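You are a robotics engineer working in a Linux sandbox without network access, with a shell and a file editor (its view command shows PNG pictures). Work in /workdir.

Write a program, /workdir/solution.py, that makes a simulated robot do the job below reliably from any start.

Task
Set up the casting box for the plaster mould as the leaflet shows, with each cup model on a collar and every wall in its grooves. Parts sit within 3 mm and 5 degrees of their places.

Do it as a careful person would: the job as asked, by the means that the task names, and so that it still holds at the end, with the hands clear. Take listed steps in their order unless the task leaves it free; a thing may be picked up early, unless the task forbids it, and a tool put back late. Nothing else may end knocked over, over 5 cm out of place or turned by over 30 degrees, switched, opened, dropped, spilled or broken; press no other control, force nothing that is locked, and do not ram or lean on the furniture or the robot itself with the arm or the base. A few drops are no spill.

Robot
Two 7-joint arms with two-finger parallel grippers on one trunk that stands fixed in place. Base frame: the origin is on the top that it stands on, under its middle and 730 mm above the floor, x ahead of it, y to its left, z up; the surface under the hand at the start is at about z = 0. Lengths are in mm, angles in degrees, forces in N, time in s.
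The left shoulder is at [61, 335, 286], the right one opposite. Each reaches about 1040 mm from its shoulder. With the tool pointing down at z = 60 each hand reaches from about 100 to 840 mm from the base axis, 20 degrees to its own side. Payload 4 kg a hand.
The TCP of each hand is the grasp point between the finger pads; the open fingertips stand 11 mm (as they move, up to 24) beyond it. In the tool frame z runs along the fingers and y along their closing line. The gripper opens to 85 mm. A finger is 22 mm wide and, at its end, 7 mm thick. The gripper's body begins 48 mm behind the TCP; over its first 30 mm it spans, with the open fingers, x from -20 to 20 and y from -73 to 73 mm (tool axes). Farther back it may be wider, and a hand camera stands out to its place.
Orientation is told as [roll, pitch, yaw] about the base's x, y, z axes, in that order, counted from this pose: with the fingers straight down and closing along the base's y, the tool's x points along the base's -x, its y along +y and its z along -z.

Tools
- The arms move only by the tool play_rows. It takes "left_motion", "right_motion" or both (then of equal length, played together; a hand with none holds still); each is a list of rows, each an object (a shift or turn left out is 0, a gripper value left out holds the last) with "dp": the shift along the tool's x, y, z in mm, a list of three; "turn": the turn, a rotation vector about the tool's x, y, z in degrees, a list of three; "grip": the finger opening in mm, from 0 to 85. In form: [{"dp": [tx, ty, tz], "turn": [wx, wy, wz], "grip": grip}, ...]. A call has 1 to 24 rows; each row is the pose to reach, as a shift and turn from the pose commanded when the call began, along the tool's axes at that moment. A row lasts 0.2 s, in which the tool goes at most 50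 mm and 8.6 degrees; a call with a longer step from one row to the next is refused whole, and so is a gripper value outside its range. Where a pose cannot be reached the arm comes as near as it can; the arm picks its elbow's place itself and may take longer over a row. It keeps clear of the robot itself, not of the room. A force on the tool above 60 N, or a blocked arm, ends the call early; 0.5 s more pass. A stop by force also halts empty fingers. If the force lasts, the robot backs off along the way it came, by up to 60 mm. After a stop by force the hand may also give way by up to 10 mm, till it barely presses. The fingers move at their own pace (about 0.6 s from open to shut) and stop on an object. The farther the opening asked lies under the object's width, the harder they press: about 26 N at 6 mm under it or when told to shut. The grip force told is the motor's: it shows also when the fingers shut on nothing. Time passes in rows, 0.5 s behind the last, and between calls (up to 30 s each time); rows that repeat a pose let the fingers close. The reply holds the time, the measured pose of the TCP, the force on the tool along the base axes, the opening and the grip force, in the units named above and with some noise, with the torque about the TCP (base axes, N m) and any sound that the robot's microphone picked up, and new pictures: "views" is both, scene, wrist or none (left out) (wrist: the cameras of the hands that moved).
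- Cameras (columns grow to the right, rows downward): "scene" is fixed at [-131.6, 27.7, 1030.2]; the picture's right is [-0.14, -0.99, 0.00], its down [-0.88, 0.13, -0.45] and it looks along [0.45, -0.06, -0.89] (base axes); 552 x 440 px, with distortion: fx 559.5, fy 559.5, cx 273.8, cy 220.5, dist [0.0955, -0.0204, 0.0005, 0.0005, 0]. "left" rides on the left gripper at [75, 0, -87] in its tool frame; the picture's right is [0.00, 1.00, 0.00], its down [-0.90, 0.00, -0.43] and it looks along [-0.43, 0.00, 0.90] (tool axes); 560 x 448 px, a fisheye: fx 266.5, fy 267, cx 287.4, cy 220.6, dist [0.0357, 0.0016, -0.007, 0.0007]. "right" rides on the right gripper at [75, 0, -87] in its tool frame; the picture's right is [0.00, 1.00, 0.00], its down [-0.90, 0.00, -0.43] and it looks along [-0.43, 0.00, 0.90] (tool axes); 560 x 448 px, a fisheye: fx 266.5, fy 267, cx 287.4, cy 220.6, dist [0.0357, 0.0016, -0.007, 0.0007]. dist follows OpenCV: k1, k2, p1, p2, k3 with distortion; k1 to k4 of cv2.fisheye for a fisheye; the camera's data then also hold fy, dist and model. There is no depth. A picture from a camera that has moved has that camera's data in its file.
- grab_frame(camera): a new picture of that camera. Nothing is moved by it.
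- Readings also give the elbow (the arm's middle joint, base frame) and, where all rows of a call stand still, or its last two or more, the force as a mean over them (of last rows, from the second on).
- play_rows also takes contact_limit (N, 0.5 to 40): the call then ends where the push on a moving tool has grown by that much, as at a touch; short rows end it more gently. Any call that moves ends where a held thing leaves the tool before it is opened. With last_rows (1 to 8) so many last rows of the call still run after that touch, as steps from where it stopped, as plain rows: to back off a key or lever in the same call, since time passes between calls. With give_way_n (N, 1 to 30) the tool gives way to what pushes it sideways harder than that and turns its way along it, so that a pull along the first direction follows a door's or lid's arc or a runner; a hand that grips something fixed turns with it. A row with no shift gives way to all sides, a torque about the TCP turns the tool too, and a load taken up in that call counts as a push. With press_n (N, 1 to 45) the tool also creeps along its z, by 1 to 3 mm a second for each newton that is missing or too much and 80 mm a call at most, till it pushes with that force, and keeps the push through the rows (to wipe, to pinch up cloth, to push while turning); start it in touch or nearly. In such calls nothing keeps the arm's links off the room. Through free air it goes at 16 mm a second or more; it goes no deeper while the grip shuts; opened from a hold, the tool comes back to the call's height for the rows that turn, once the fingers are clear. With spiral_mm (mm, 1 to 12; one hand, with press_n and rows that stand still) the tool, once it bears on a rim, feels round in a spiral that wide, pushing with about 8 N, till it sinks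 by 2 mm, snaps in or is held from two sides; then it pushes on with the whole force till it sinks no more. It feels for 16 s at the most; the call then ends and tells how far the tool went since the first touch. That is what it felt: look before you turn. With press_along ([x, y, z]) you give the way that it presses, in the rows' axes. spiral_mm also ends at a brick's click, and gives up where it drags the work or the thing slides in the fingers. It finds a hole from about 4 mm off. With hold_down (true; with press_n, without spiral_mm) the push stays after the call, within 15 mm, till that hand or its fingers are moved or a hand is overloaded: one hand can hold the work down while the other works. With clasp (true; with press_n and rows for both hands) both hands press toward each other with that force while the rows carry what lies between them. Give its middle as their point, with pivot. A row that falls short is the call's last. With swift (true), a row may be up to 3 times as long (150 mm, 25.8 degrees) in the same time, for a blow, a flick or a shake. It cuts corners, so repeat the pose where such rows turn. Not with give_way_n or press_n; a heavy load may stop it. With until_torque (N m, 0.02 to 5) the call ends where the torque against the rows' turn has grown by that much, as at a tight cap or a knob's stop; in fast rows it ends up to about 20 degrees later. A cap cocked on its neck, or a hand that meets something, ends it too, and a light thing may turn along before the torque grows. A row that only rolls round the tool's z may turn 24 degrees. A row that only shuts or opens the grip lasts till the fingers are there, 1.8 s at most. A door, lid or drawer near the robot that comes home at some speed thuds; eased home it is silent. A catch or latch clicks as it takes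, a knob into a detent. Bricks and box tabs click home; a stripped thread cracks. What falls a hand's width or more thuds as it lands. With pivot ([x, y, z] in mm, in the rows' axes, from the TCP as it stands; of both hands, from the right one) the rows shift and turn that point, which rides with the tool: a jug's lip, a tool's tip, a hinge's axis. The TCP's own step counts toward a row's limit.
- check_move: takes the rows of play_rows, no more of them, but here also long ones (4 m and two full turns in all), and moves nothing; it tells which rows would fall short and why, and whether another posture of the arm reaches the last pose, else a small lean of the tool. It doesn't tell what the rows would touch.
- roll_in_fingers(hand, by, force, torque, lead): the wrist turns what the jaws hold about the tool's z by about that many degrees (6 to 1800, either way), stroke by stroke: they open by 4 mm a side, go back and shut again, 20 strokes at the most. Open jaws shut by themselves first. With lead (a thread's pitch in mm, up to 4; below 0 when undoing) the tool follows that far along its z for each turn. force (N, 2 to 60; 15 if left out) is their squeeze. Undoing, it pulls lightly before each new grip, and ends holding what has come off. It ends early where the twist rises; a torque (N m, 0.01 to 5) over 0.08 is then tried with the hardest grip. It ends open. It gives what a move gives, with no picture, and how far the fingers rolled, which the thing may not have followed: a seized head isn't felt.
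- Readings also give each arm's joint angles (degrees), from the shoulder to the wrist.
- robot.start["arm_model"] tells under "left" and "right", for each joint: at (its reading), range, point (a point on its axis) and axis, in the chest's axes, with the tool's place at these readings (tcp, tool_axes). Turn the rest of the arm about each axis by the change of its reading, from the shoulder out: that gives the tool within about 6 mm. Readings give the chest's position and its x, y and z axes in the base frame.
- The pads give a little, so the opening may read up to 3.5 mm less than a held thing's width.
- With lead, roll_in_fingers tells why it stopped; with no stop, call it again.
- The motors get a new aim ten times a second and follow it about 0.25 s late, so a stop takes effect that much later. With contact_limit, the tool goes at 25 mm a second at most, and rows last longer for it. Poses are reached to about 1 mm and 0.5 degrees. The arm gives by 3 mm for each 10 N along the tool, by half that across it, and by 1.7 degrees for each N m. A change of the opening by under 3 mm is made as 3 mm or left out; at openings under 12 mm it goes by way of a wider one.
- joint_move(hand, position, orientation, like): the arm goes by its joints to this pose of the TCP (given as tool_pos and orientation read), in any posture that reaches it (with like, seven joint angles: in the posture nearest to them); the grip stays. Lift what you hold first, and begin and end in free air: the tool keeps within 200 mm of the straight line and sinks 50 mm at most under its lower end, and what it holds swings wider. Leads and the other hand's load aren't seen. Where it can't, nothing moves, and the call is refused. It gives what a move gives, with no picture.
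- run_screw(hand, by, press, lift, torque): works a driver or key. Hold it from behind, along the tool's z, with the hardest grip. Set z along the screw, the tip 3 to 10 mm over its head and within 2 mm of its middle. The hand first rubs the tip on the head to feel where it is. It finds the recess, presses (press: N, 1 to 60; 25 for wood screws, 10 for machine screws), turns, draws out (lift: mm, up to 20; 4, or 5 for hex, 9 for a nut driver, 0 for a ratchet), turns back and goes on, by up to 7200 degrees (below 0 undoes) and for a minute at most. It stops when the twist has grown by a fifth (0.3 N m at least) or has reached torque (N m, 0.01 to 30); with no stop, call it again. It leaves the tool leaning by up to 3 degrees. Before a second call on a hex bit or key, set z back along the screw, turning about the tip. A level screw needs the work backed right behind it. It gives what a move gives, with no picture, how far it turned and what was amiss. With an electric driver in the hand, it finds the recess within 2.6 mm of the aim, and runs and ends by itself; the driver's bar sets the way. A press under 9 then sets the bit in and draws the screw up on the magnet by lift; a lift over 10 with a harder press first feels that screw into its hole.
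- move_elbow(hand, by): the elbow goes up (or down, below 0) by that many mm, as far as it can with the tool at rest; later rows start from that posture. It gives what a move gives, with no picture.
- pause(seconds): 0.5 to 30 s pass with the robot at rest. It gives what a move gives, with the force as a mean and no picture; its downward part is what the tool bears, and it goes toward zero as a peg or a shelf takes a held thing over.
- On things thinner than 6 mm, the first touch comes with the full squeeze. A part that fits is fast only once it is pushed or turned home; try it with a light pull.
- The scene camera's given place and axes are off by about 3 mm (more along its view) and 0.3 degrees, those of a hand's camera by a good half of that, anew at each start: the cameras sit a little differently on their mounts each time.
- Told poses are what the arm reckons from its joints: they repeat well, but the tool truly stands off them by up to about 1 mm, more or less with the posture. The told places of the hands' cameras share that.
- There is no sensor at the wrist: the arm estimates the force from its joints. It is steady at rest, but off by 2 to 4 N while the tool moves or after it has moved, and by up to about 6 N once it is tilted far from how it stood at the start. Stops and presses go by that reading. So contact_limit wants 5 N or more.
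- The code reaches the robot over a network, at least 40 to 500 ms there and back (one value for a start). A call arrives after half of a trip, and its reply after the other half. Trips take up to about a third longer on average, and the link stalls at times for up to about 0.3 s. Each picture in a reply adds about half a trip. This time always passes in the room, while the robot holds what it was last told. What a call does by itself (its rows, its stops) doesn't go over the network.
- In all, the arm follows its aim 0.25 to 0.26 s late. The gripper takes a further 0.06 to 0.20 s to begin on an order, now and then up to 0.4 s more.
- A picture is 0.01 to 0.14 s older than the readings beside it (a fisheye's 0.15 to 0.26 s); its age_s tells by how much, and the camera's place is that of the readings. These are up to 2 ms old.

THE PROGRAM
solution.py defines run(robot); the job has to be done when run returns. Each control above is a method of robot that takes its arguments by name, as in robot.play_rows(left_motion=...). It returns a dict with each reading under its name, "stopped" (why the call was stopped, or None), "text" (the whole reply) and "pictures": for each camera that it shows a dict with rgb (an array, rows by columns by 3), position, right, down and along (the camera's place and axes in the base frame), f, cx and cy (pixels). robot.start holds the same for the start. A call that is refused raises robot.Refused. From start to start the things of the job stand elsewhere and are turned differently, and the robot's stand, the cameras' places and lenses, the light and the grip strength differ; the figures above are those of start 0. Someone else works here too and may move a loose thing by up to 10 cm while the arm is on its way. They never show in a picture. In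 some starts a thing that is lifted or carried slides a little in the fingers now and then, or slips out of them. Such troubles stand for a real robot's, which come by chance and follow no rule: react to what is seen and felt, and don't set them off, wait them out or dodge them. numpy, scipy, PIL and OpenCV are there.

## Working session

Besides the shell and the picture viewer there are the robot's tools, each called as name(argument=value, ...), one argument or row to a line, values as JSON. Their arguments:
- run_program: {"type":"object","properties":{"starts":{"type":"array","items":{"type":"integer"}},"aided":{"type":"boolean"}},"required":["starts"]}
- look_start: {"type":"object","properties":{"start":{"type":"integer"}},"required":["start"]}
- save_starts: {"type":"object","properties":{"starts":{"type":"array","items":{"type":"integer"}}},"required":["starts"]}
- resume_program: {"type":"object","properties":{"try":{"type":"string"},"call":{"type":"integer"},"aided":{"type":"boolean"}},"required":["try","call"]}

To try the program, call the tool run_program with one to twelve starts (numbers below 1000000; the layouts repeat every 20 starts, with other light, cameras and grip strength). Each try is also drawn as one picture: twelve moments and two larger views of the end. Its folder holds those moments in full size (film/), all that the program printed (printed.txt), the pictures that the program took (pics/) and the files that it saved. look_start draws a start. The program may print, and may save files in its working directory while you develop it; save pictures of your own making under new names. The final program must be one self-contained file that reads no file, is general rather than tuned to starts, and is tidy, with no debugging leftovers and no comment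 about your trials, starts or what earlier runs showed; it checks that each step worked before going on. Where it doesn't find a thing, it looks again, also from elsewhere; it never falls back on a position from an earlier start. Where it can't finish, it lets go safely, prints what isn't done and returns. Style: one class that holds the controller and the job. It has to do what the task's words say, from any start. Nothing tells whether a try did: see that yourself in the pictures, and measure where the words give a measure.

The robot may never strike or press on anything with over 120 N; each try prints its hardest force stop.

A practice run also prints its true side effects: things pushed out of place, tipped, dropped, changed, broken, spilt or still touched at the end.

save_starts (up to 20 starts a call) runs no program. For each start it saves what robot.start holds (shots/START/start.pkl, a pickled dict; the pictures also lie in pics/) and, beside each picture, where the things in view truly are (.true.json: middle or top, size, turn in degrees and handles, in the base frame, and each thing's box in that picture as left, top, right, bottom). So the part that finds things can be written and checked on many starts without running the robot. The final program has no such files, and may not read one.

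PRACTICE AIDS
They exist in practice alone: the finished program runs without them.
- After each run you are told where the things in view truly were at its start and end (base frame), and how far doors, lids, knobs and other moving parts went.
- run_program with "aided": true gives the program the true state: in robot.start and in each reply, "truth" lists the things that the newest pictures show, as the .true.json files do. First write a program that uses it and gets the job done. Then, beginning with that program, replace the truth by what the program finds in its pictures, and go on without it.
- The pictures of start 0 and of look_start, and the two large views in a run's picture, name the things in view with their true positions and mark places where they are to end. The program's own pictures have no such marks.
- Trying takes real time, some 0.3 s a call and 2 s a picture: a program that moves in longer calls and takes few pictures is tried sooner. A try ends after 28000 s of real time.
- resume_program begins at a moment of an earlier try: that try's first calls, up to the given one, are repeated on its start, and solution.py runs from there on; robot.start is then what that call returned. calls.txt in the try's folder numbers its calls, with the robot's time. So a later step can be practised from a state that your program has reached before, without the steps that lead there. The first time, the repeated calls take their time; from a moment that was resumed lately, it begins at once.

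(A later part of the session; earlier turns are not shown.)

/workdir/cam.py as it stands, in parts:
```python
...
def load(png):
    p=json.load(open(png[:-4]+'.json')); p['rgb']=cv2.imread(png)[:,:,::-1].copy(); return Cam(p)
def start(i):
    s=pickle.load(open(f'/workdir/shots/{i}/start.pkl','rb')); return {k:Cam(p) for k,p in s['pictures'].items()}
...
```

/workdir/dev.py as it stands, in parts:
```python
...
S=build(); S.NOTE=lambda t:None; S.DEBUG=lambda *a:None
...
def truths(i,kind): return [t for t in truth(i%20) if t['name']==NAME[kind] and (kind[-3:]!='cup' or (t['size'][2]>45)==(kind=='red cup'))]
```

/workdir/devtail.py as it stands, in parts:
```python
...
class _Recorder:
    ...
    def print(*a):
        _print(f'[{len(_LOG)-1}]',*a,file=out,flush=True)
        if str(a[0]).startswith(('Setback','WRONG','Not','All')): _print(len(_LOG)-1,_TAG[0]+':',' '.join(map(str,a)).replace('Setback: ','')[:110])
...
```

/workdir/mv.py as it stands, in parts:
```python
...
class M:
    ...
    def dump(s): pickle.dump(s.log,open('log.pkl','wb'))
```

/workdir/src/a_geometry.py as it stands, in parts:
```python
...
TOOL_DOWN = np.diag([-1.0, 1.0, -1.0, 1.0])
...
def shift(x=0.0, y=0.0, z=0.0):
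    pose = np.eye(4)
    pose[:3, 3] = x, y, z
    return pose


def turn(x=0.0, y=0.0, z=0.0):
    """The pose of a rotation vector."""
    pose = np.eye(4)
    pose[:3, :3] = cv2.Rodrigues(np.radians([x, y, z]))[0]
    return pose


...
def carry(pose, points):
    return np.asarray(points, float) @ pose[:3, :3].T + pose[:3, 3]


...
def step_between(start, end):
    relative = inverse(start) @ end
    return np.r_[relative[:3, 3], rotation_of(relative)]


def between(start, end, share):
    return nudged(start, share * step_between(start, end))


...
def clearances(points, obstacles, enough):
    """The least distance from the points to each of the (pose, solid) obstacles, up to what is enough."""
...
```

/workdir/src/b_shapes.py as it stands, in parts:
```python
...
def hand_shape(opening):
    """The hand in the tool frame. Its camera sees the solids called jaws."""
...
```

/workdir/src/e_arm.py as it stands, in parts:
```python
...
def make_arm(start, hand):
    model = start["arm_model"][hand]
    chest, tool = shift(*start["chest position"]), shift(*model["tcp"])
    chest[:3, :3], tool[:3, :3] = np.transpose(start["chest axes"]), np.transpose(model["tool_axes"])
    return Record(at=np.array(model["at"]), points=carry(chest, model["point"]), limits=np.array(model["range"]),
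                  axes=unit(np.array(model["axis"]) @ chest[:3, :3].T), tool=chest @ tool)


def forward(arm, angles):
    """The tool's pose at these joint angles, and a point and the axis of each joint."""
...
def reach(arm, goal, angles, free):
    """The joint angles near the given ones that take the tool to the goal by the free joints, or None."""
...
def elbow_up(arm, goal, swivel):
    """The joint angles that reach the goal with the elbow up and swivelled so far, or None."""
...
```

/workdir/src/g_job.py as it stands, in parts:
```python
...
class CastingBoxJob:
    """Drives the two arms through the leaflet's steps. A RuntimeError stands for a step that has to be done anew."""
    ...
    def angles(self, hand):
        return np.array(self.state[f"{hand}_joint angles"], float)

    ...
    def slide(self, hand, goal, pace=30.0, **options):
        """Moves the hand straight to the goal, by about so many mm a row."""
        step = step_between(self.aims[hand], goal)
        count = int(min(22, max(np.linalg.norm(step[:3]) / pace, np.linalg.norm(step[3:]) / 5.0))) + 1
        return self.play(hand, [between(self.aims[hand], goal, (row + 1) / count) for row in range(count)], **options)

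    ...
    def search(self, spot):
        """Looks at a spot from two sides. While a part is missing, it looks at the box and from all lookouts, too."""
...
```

View /workdir/view/a.png

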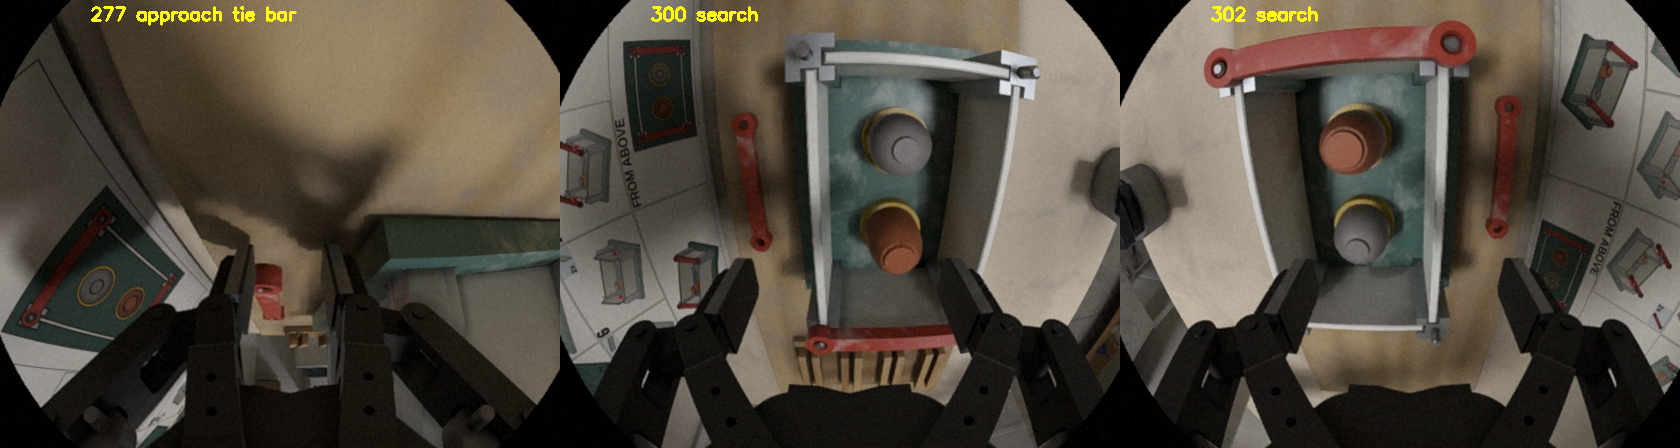

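```bash
cd /workdir; cat > t7.py <<'E'
from dev import *
import re
rows=[]; drift=[]
def segs(arm,a):
    T,P,A=S.forward(arm,a)
    return dict(up=(P[2],P[3]),fore=(P[3],P[4]),w1=(P[4],P[5]),w2=(P[5],S.carry(T,(0,0,-200))),el=(P[3]-25*A[3],P[3]+25*A[3]),wr=(P[5]-18*A[5],P[5]+18*A[5]))
for f in sorted(glob.glob('runs/*/log.pkl')):
    L=pickle.load(open(f,'rb')); i=int(re.search(r'start(\d+)',f).group(1))
    if 'arm_model' not in L[0]: continue
    lw=truths(i,'long wall'); B=S.shift(max(t['centre'][0] for t in lw)-75,lw[0]['centre'][1]-290)
    arms={h:S.make_arm(L[0],h) for h in S.HANDS}; ob=[(B,b) for b in (S.SHELF,*S.BRACKETS)]
    prev=None
    for k,l in enumerate(L):
        if 'time' not in l or 'left_joint angles' not in l: continue
        name,kw=l.get('call',('',{})); 
        for h in S.HANDS:
            a=np.array(l[h+'_joint angles'])
            if prev is not None and np.abs(a-prev[h+'_joint angles']).max()<0.3: continue
            c={n:S.clearances(np.linspace(*s,15),ob,120).min() for n,s in segs(arms[h],a).items()}
            m=re.search(h+r' (upper arm|forearm|wrist|hand) leant',l.get('text',''))
            rows.append((f[5:-8],k,h,m.group(1) if m and l['stopped'] else None,c))
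            if name=='play_rows' and prev is not None and not l['stopped']:
                a0=np.array(prev[h+'_joint angles']); T0,T1=S.forward(arms[h],a0)[0],S.forward(arms[h],a)[0]
                if np.linalg.norm((T1-T0)[:3,3])>70 and len(drift)<400 and (abs(a0[2])>10 or k%4==0):
                    b=a0
                    for s in (0.25,0.5,0.75,1):
                        b=S.reach(arms[h],S.between(T0,T1,s),b,list(range(7))) if b is not None else None
                    c2=S.reach(arms[h],T1,a0,[0,1,3,4,5,6])
                    E=lambda x:S.forward(arms[h],x)[1][3]
                    if b is not None and c2 is not None: drift.append((abs(a0[2]),np.linalg.norm(E(b)-E(a)),np.linalg.norm(E(c2)-E(a))))
        prev=l
    del L
for r in rows:
    if r[3]: print(r[:4],{n:round(v) for n,v in r[4].items() if v<90})
for n in rows[0][4]:
    ok=sorted((round(r[4][n]),r[0],r[1]) for r in rows if not r[3] and not (r[0] in('012_start15','015_start35'))); print(n,ok[:5])
d=np.array(drift)
for m in (d[:,0]<10,d[:,0]>=10): print(m.sum(),np.percentile(d[m,1:],[50,90,100],axis=0).T)
E
python t7.py
```

```text
Traceback (most recent call last):
  File "/workdir/t7.py", line 9, in <module>
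    if 'arm_model' not in L[0]: continue
                          ~^^^
IndexError: list index out of range
```

```bash
cd /workdir; sed -i "s/if 'arm_model' not in L\[0\]: continue/if not L or 'arm_model' not in L[0]: continue/" t7.py; python t7.py
```

```text
('011_start15', 3, 'right', 'wrist') {'fore': 48, 'w1': 28, 'w2': 27, 'wr': 17}
('012_start10', 3, 'right', 'forearm') {'w1': 46, 'w2': 46, 'wr': 39}
('012_start15', 3, 'right', 'wrist') {'fore': 47, 'w1': 28, 'w2': 28, 'wr': 17}
('012_start15', 18, 'right', 'wrist') {'fore': 50, 'w1': 33, 'w2': 32, 'wr': 22}
('012_start15', 20, 'right', 'wrist') {'fore': 53, 'w1': 36, 'w2': 35, 'wr': 25}
('012_start15', 22, 'right', 'wrist') {'fore': 55, 'w1': 38, 'w2': 38, 'wr': 28}
('012_start15', 24, 'right', 'wrist') {'fore': 58, 'w1': 38, 'w2': 39, 'wr': 31}
('012_start15', 26, 'right', 'wrist') {'fore': 61, 'w1': 38, 'w2': 39, 'wr': 35}
('012_start15', 28, 'right', 'wrist') {'fore': 65, 'w1': 38, 'w2': 39, 'wr': 36}
('012_start15', 30, 'right', 'wrist') {'fore': 72, 'w1': 38, 'w2': 39, 'wr': 39}
('012_start17', 3, 'right', 'forearm') {'w1': 44, 'w2': 44, 'wr': 40}
('012_start17', 18, 'right', 'forearm') {'w1': 47, 'w2': 47, 'wr': 42}
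('012_start17', 20, 'right', 'forearm') {'w1': 47, 'w2': 47, 'wr': 42}
('012_start2', 3, 'right', 'forearm') {'w1': 48, 'w2': 48, 'wr': 39}
('012_start2', 18, 'right', 'forearm') {'w1': 50, 'w2': 50, 'wr': 40}
('012_start2', 20, 'right', 'forearm') {'w1': 50, 'w2': 50, 'wr': 40}
('012_start2', 22, 'right', 'forearm') {'w1': 51, 'w2': 51, 'wr': 40}
('012_start2', 24, 'right', 'forearm') {'w1': 51, 'w2': 51, 'wr': 40}
('014_start6', 89, 'right', 'upper arm') {'up': 50, 'fore': 46, 'el': 49}
('014_start6', 100, 'right', 'upper arm') {'up': 50, 'fore': 46, 'el': 48}
('014_start6', 111, 'right', 'upper arm') {'up': 49, 'fore': 46, 'el': 48}
('014_start6', 123, 'right', 'upper arm') {'up': 50, 'fore': 46, 'el': 48}
('014_start6', 134, 'right', 'upper arm') {'up': 51, 'fore': 45, 'el': 49}
('015_start35', 3, 'right', 'forearm') {'up': 59, 'fore': 37, 'el': 57}
('015_start35', 4, 'right', 'forearm') {'up': 61, 'fore': 36, 'el': 59}
('015_start35', 5, 'right', 'forearm') {'up': 61, 'fore': 35, 'el': 59}
('015_start35', 6, 'right', 'forearm') {'up': 62, 'fore': 35, 'el': 60}
('015_start35', 7, 'right', 'forearm') {'up': 64, 'fore': 34, 'el': 62}
('015_start35', 8, 'right', 'forearm') {'up': 65, 'fore': 34, 'el': 63}
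('015_start35', 10, 'right', 'forearm') {'up': 66, 'fore': 33, 'el': 63}
('018_start35', 106, 'right', 'upper arm') {'up': 57, 'fore': 57, 'el': 56}
('018_start35', 120, 'right', 'upper arm') {'up': 56, 'fore': 56, 'el': 56}
up [(58, '018_start35', 0), (60, '014_start6', 55), (62, '015_start31', 368), (65, '014_start6', 101), (65, '014_start6', 112)]
fore [(50, '014_start6', 101), (50, '014_start6', 124), (51, '014_start6', 90), (51, '014_start6', 112), (52, '014_start6', 55)]
w1 [(31, '013_start0', 0), (31, '014_start0', 0), (38, '011_start15', 0), (38, '011_start15', 2), (42, '011_start6', 0)]
w2 [(31, '013_start0', 0), (31, '014_start0', 0), (38, '011_start15', 0), (38, '011_start15', 2), (42, '011_start6', 0)]
el [(40, '018_start35', 0), (48, '015_start31', 366), (56, '018_start35', 135), (57, '015_start31', 365), (57, '018_start35', 134)]
wr [(18, '013_start0', 0), (18, '014_start0', 0), (32, '012_start2', 0), (34, '011_start6', 0), (34, '012_start6', 0)]
85 [[0.53 2.91 5.05]
 [1.13 5.63 9.26]]
65 [[  0.78   2.41   3.72]
 [  8.45  50.61 268.38]]
```

```bash
cd /workdir; cat > solution.py <<'E'
def run(robot):
    s=robot.start; print(s['right_tool_pos'],s['right_orientation'],s['right_grip_width'])
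    import numpy as np
    from scipy.spatial.transform import Rotation as R
    M=R.from_euler('xyz',s['right_orientation'],degrees=True).as_matrix()@np.diag([-1,1,-1])
    up=M.T@[0,0,1]
    for rows in ([{'dp':[0,0,55]},{'dp':[0,0,55],'grip':48},{'dp':list(np.array([0,0,55])+25*up)},{'dp':list(np.array([0,0,55])+125*up)}],[{'dp':[0,0,55]},{'dp':list(np.array([0,0,55])+125*up)}],[{'dp':[0,0,20]}],[{'dp':[0,0,55]},{'dp':[0,0,55],'grip':48},{'dp':list(np.array([0,0,40])+25*up)},{'dp':list(np.array([0,0,30])+125*up)}]):
        r=robot.check_move(right_motion=rows); print({k:v for k,v in r.items()})
E
```

```text
(no output)
```

resume_program(
  try="runs/018_start35",
  call=133,
)

```text
start 35: the program ran to its end; ended at 404 s after 4 calls; force stops 0; side effects: none; picture: runs/019_start35/film.png
truly, at the start (base frame, mm): casting base middle [220.0, 72.0, 36.0], turned -109.0 degrees; model collar middle [222.0, -122.0, 19.0], turned -5.0 degrees; cup model middle [144.0, -326.0, 33.0], turned -115.0 degrees; model collar middle [210.0, -220.0, 19.0], turned -90.0 degrees; cup model middle [393.0, -322.0, 32.0], turned -100.0 degrees; corner post middle [300.0, -130.0, 68.0], turned -98.0 degrees; corner post middle [300.0, -215.0, 68.0], turned -93.0 degrees; corner post middle [385.0, -130.0, 68.0], turned 2.0 degrees; corner post middle [385.0, -215.0, 68.0], turned 7.0 degrees; long wall middle [385.0, 355.0, 66.0], turned -90.0 degrees; long wall middle [325.0, 355.0, 66.0], turned -90.0 degrees; short wall middle [265.0, 355.0, 66.0], turned -90.0 degrees; short wall middle [205.0, 355.0, 66.0], turned -90.0 degrees; tie bar middle [415.0, 175.0, 19.0], turned -92.0 degrees; tie bar middle [415.0, -5.0, 19.0], turned -88.0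 degrees; wall holder middle [295.0, 355.0, 28.0], turned -90.0 degrees
truly, at the end (base frame, mm): casting base middle [220.0, 72.0, 36.0], turned -109.0 degrees; model collar middle [234.0, 110.0, 39.0], turned -40.0 degrees; cup model middle [138.0, -317.0, 32.0], turned -83.0 degrees; model collar middle [207.0, 34.0, 39.0], turned -136.0 degrees; cup model middle [207.0, 33.0, 66.0], turned -74.0 degrees; corner post middle [300.0, -130.0, 68.0], turned -98.0 degrees; corner post middle [300.0, -215.0, 68.0], turned -93.0 degrees; corner post middle [385.0, -130.0, 68.0], turned 2.0 degrees; corner post middle [385.0, -215.0, 68.0], turned 7.0 degrees; long wall middle [385.0, 355.0, 66.0], turned -90.0 degrees; long wall middle [325.0, 355.0, 66.0], turned -90.0 degrees; short wall middle [265.0, 355.0, 66.0], turned -90.0 degrees; short wall middle [205.0, 355.0, 66.0], turned -90.0 degrees; tie bar middle [415.0, 175.0, 19.0], turned -92.0 degrees; tie bar middle [415.0, -5.0, 19.0], turned -88.0 degrees; blue t-shirt middle [278.0, -526.0, 32.0], its own corners (two of the hem, then the upper outer ends) [[199.0, -530.0, 1.0], [271.0, -522.0, 1.0], [327.0, -624.0, 1.0], [223.0, -449.0, 1.0]], the middle of its top edge [362.0, -548.0, 5.0], 20% lying open
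[173.1, -344.2, 76.8] [-11.3, -37.8, 158.0] 64.3
{'stopped': None, 'text': "right hand would fall short: row 3, 4 (row 3: the arm would meet the robot's body; short by 20.0 mm and 0.0 degrees; no clear posture reaches the last pose from here; it does with the tool turned by [-11.0, 4.0, 9.0] degrees about the base axes)", 'right hand would fall short': "row 3, 4 (row 3: the arm would meet the robot's body; short by 20.0 mm and 0.0 degrees; no clear posture reaches the last pose from here; it does with the tool turned by [-11.0, 4.0, 9.0] degrees about the base axes)", 'pictures': {}}
{'stopped': None, 'text': "right hand would fall short: row 2 (row 2: the arm would meet the robot's body; short by 121.0 mm and 0.0 degrees; no clear posture reaches the last pose from here; it does with the tool turned by [-11.0, 4.0, 9.0] degrees about the base axes)", 'right hand would fall short': "row 2 (row 2: the arm would meet the robot's body; short by 121.0 mm and 0.0 degrees; no clear posture reaches the last pose from here; it does with the tool turned by [-11.0, 4.0, 9.0] degrees about the base axes)", 'pictures': {}}
{'stopped': None, 'text': 'every row is in reach', 'every row is in reach': '', 'pictures': {}}
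{'stopped': None, 'text': "right hand would fall short: row 3, 4 (row 3: the arm would meet the robot's body; short by 31.0 mm and 0.0 degrees; another posture of the arm reaches the last pose)", 'right hand would fall short': "row 3, 4 (row 3: the arm would meet the robot's body; short by 31.0 mm and 0.0 degrees; another posture of the arm reaches the last pose)", 'pictures': {}}
```

```bash
cd /workdir; cat src/*.py > solution.py; cat >> solution.py <<'E'

def NOTE(t): pass
def DEBUG(*a): pass
def run(robot):
    import pickle,re
    J=CastingBoxJob(robot); h='right'; out=[]
    J.board=shift(310,65)
    J.slide(h,J.aims[h]@shift(z=-60))
    for grip in (64,32):
      J.slide(h,J.aims[h],grip=grip)
      for target in ((61,-335),(0,-60)):
        for lean in (35,55,70):
          for yaw in (-30,0,30):
            for z in (45,100,170,220):
                P=shift(270,target[1],z)@turn(z=180+yaw)@turn(y=-lean)@TOOL_DOWN; Q=shift(x=-230)@P
                rows=[{'dp':s[:3].tolist(),'turn':s[3:].tolist()} for s in (step_between(J.aims[h],p) for p in (P,Q))]
                out.append((grip,target,lean,yaw,z,P,robot.check_move(right_motion=rows)['text'],J.angles(h)))
    pickle.dump(out,open('probe.pkl','wb'))
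E
```

```text
(no output)
```

resume_program(
  try="runs/018_start35",
  call=133,
)

```text
start 35: the program crashed; ended at 403 s after 0 calls; force stops 0; side effects: none; picture: runs/020_start35/film.png
truly, at the start (base frame, mm): casting base middle [220.0, 72.0, 36.0], turned -109.0 degrees; model collar middle [222.0, -122.0, 19.0], turned -5.0 degrees; cup model middle [144.0, -326.0, 33.0], turned -115.0 degrees; model collar middle [210.0, -220.0, 19.0], turned -90.0 degrees; cup model middle [393.0, -322.0, 32.0], turned -100.0 degrees; corner post middle [300.0, -130.0, 68.0], turned -98.0 degrees; corner post middle [300.0, -215.0, 68.0], turned -93.0 degrees; corner post middle [385.0, -130.0, 68.0], turned 2.0 degrees; corner post middle [385.0, -215.0, 68.0], turned 7.0 degrees; long wall middle [385.0, 355.0, 66.0], turned -90.0 degrees; long wall middle [325.0, 355.0, 66.0], turned -90.0 degrees; short wall middle [265.0, 355.0, 66.0], turned -90.0 degrees; short wall middle [205.0, 355.0, 66.0], turned -90.0 degrees; tie bar middle [415.0, 175.0, 19.0], turned -92.0 degrees; tie bar middle [415.0, -5.0, 19.0], turned -88.0 degrees; wall holder middle [295.0, 355.0, 28.0], turned -90.0 degrees
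truly, at the end (base frame, mm): casting base middle [220.0, 72.0, 36.0], turned -109.0 degrees; model collar middle [234.0, 110.0, 39.0], turned -40.0 degrees; cup model middle [138.0, -317.0, 32.0], turned -83.0 degrees; model collar middle [207.0, 34.0, 39.0], turned -136.0 degrees; cup model middle [207.0, 33.0, 66.0], turned -74.0 degrees; corner post middle [300.0, -130.0, 68.0], turned -98.0 degrees; corner post middle [300.0, -215.0, 68.0], turned -93.0 degrees; corner post middle [385.0, -130.0, 68.0], turned 2.0 degrees; corner post middle [385.0, -215.0, 68.0], turned 7.0 degrees; long wall middle [385.0, 355.0, 66.0], turned -90.0 degrees; long wall middle [325.0, 355.0, 66.0], turned -90.0 degrees; short wall middle [265.0, 355.0, 66.0], turned -90.0 degrees; short wall middle [205.0, 355.0, 66.0], turned -90.0 degrees; tie bar middle [415.0, 175.0, 19.0], turned -92.0 degrees; tie bar middle [415.0, -5.0, 19.0], turned -88.0 degrees; blue t-shirt middle [278.0, -526.0, 32.0], its own corners (two of the hem, then the upper outer ends) [[199.0, -530.0, 1.0], [271.0, -522.0, 1.0], [327.0, -624.0, 1.0], [223.0, -449.0, 1.0]], the middle of its top edge [362.0, -548.0, 5.0], 20% lying open
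Traceback (most recent call last):
  File "solution.py", line 1504, in run
    J=CastingBoxJob(robot); h='right'; out=[]
  File "solution.py", line 910, in __init__
    self.mounts = {hand: inverse(self.tool(hand)) @ told_camera(robot.start["pictures"][hand]) for hand in HANDS}
                                                                ~~~~~~~~~~~~~~~~~~~~~~~^^^^^^
KeyError: 'left'
```

```bash
cd /workdir; sed -i "s|    J=CastingBoxJob(robot); h='right'; out=\[\]|    s=pickle.load(open('/workdir/shots/15/start.pkl','rb')) if 0 else None\n    J=CastingBoxJob.__new__(CastingBoxJob); J.robot=robot; J.state=robot.start; J.held=None; J.aims={h:J.tool(h) for h in HANDS}; h='right'; out=[]|" solution.py; tail -18 solution.py | head -6
```

```text
def NOTE(t): pass
def DEBUG(*a): pass
def run(robot):
    import pickle,re
    s=pickle.load(open('/workdir/shots/15/start.pkl','rb')) if 0 else None
    J=CastingBoxJob.__new__(CastingBoxJob); J.robot=robot; J.state=robot.start; J.held=None; J.aims={h:J.tool(h) for h in HANDS}; h='right'; out=[]
```

resume_program(
  try="runs/018_start35",
  call=133,
)

```text
start 35: the program ran to its end; ended at 458 s after 147 calls; force stops 0; side effects: none; picture: runs/021_start35/film.png
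truly, at the start (base frame, mm): casting base middle [220.0, 72.0, 36.0], turned -109.0 degrees; model collar middle [222.0, -122.0, 19.0], turned -5.0 degrees; cup model middle [144.0, -326.0, 33.0], turned -115.0 degrees; model collar middle [210.0, -220.0, 19.0], turned -90.0 degrees; cup model middle [393.0, -322.0, 32.0], turned -100.0 degrees; corner post middle [300.0, -130.0, 68.0], turned -98.0 degrees; corner post middle [300.0, -215.0, 68.0], turned -93.0 degrees; corner post middle [385.0, -130.0, 68.0], turned 2.0 degrees; corner post middle [385.0, -215.0, 68.0], turned 7.0 degrees; long wall middle [385.0, 355.0, 66.0], turned -90.0 degrees; long wall middle [325.0, 355.0, 66.0], turned -90.0 degrees; short wall middle [265.0, 355.0, 66.0], turned -90.0 degrees; short wall middle [205.0, 355.0, 66.0], turned -90.0 degrees; tie bar middle [415.0, 175.0, 19.0], turned -92.0 degrees; tie bar middle [415.0, -5.0, 19.0], turned -88.0 degrees; wall holder middle [295.0, 355.0, 28.0], turned -90.0 degrees
truly, at the end (base frame, mm): casting base middle [220.0, 72.0, 36.0], turned -109.0 degrees; model collar middle [234.0, 110.0, 39.0], turned -40.0 degrees; cup model middle [138.0, -317.0, 32.0], turned -83.0 degrees; model collar middle [207.0, 34.0, 39.0], turned -136.0 degrees; cup model middle [207.0, 33.0, 66.0], turned -74.0 degrees; corner post middle [300.0, -130.0, 68.0], turned -98.0 degrees; corner post middle [300.0, -215.0, 68.0], turned -93.0 degrees; corner post middle [385.0, -130.0, 68.0], turned 2.0 degrees; corner post middle [385.0, -215.0, 68.0], turned 7.0 degrees; long wall middle [385.0, 355.0, 66.0], turned -90.0 degrees; long wall middle [325.0, 355.0, 66.0], turned -90.0 degrees; short wall middle [265.0, 355.0, 66.0], turned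 -90.0 degrees; short wall middle [205.0, 355.0, 66.0], turned -90.0 degrees; tie bar middle [415.0, 175.0, 19.0], turned -92.0 degrees; tie bar middle [415.0, -5.0, 19.0], turned -88.0 degrees; blue t-shirt middle [278.0, -526.0, 32.0], its own corners (two of the hem, then the upper outer ends) [[199.0, -530.0, 1.0], [271.0, -522.0, 1.0], [327.0, -624.0, 1.0], [223.0, -449.0, 1.0]], the middle of its top edge [362.0, -548.0, 5.0], 20% lying open
```

```bash
cd /workdir; cat > t8.py <<'E'
from dev import *
import re,types
out=pickle.load(open('runs/021_start35/probe.pkl','rb'))
s=pickle.load(open('shots/15/start.pkl','rb')); J=S.CastingBoxJob(types.SimpleNamespace(start=s)); J.board=S.shift(310,65); arm=J.arms['right']
for grip,target,lean,yaw,z,P,text,a in out:
    m=re.search(r"short: row 2 \(row 2: ([^;]*); short by ([\d.]+) mm and ([\d.]+)",text)
    if not m:
        if grip==64 and yaw==0: print(grip,target[0],lean,yaw,z,text[:70])
        continue
    Q=S.shift(x=-230+float(m.group(2)))@P; pts=S.carry(Q,S.hand_shape(grip).skin)
    foot=S.clearances(pts,[(S.shift(61,-335),b) for b in S.ARM_FOOT],200).min(); mast=S.clearances(pts,[(np.eye(4),b) for b in S.MAST],200).min()
    b=S.reach(arm,Q,S.elbow_up(arm,P,0) if S.elbow_up(arm,P,0) is not None else a,list(range(7)))
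    if 'body' in m.group(1) and (grip==64 or yaw==0): print(grip,target[0],lean,yaw,z,'x',round(Q[0,3]),'foot' if target[0] else 'mast',round(foot if target[0] else mast),None if b is None else round(b[3]),end=' | ')
E
python t8.py
```

```text
64 61 35 -30 45 x 148 foot 8 None | 64 61 35 -30 100 x 148 foot 8 141 | 64 61 35 -30 170 x 148 foot 7 136 | 64 61 35 -30 220 x 139 foot -9 132 | 64 61 35 0 45 x 129 foot 10 None | 64 61 35 0 100 x 129 foot 10 None | 64 61 35 0 170 x 129 foot -4 138 | 64 61 35 0 220 x 128 foot -5 133 | 64 61 35 30 45 x 151 foot 10 None | 64 61 35 30 100 x 151 foot 10 140 | 64 61 35 30 170 x 151 foot 10 136 | 64 61 35 30 220 x 148 foot -2 131 | 64 61 55 -30 45 x 151 foot 8 127 | 64 61 55 -30 100 x 149 foot 7 128 | 64 61 55 -30 170 x 149 foot 7 127 | 64 61 55 -30 220 x 142 foot -11 126 | 64 61 55 0 45 x 131 foot 10 129 | 64 61 55 0 100 x 131 foot 10 130 | 64 61 55 0 170 x 131 foot 10 129 | 64 61 55 0 220 x 131 foot -2 127 | 64 61 55 30 45 x 152 foot 9 127 | 64 61 55 30 100 x 152 foot 9 128 | 64 61 55 30 170 x 152 foot 9 127 | 64 61 55 30 220 x 148 foot -6 125 | 64 61 70 -30 45 x 149 foot 7 117 | 64 61 70 -30 100 x 149 foot 7 120 | 64 61 70 -30 170 x 149 foot 7 121 | 64 61 70 -30 220 x 141 foot -14 122 | 64 61 70 0 45 x 131 foot 11 119 | 64 61 70 0 100 x 129 foot 9 122 | 64 61 70 0 170 x 129 foot 9 124 | 64 61 70 0 220 x 129 foot -6 123 | 64 61 70 30 45 x 152 foot 10 117 | 64 61 70 30 100 x 152 foot 10 120 | 64 61 70 30 170 x 152 foot 10 121 | 64 61 70 30 220 x 148 foot -8 122 | 64 0 35 0 45 x 70 mast -8 129 | 64 0 35 0 100 every row is in reach
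64 0 35 0 170 every row is in reach
64 0 35 0 220 every row is in reach
64 0 35 30 45 x 80 mast -13 116 | 64 0 35 30 100 x 50 mast -10 117 | 64 0 55 -30 45 x 53 mast 1 141 | 64 0 55 0 45 x 72 mast 0 119 | 64 0 55 0 100 every row is in reach
64 0 55 0 170 every row is in reach
64 0 55 0 220 every row is in reach
64 0 55 30 45 x 80 mast -7 102 | 64 0 55 30 100 x 50 mast -11 106 | 64 0 70 -30 45 x 50 mast 0 134 | 64 0 70 0 45 x 69 mast 0 111 | 64 0 70 0 100 every row is in reach
64 0 70 0 170 every row is in reach
64 0 70 0 220 every row is in reach
64 0 70 30 45 x 80 mast 1 92 | 64 0 70 30 100 x 50 mast -13 97 | 32 61 35 0 45 x 139 foot 10 None | 32 61 35 0 100 x 139 foot 10 141 | 32 61 35 0 170 x 139 foot 6 136 | 32 61 35 0 220 x 135 foot -2 132 | 32 61 55 0 45 x 142 foot 10 127 | 32 61 55 0 100 x 142 foot 10 128 | 32 61 55 0 170 x 142 foot 10 127 | 32 61 55 0 220 x 139 foot -5 125 | 32 61 70 0 45 x 142 foot 9 117 | 32 61 70 0 100 x 142 foot 9 120 | 32 61 70 0 170 x 142 foot 9 121 | 32 61 70 0 220 x 139 foot -8 121 | 32 0 35 0 45 x 62 mast -8 130 | 32 0 55 0 45 x 65 mast 1 120 | 32 0 70 0 45 x 63 mast 0 112 | 
```

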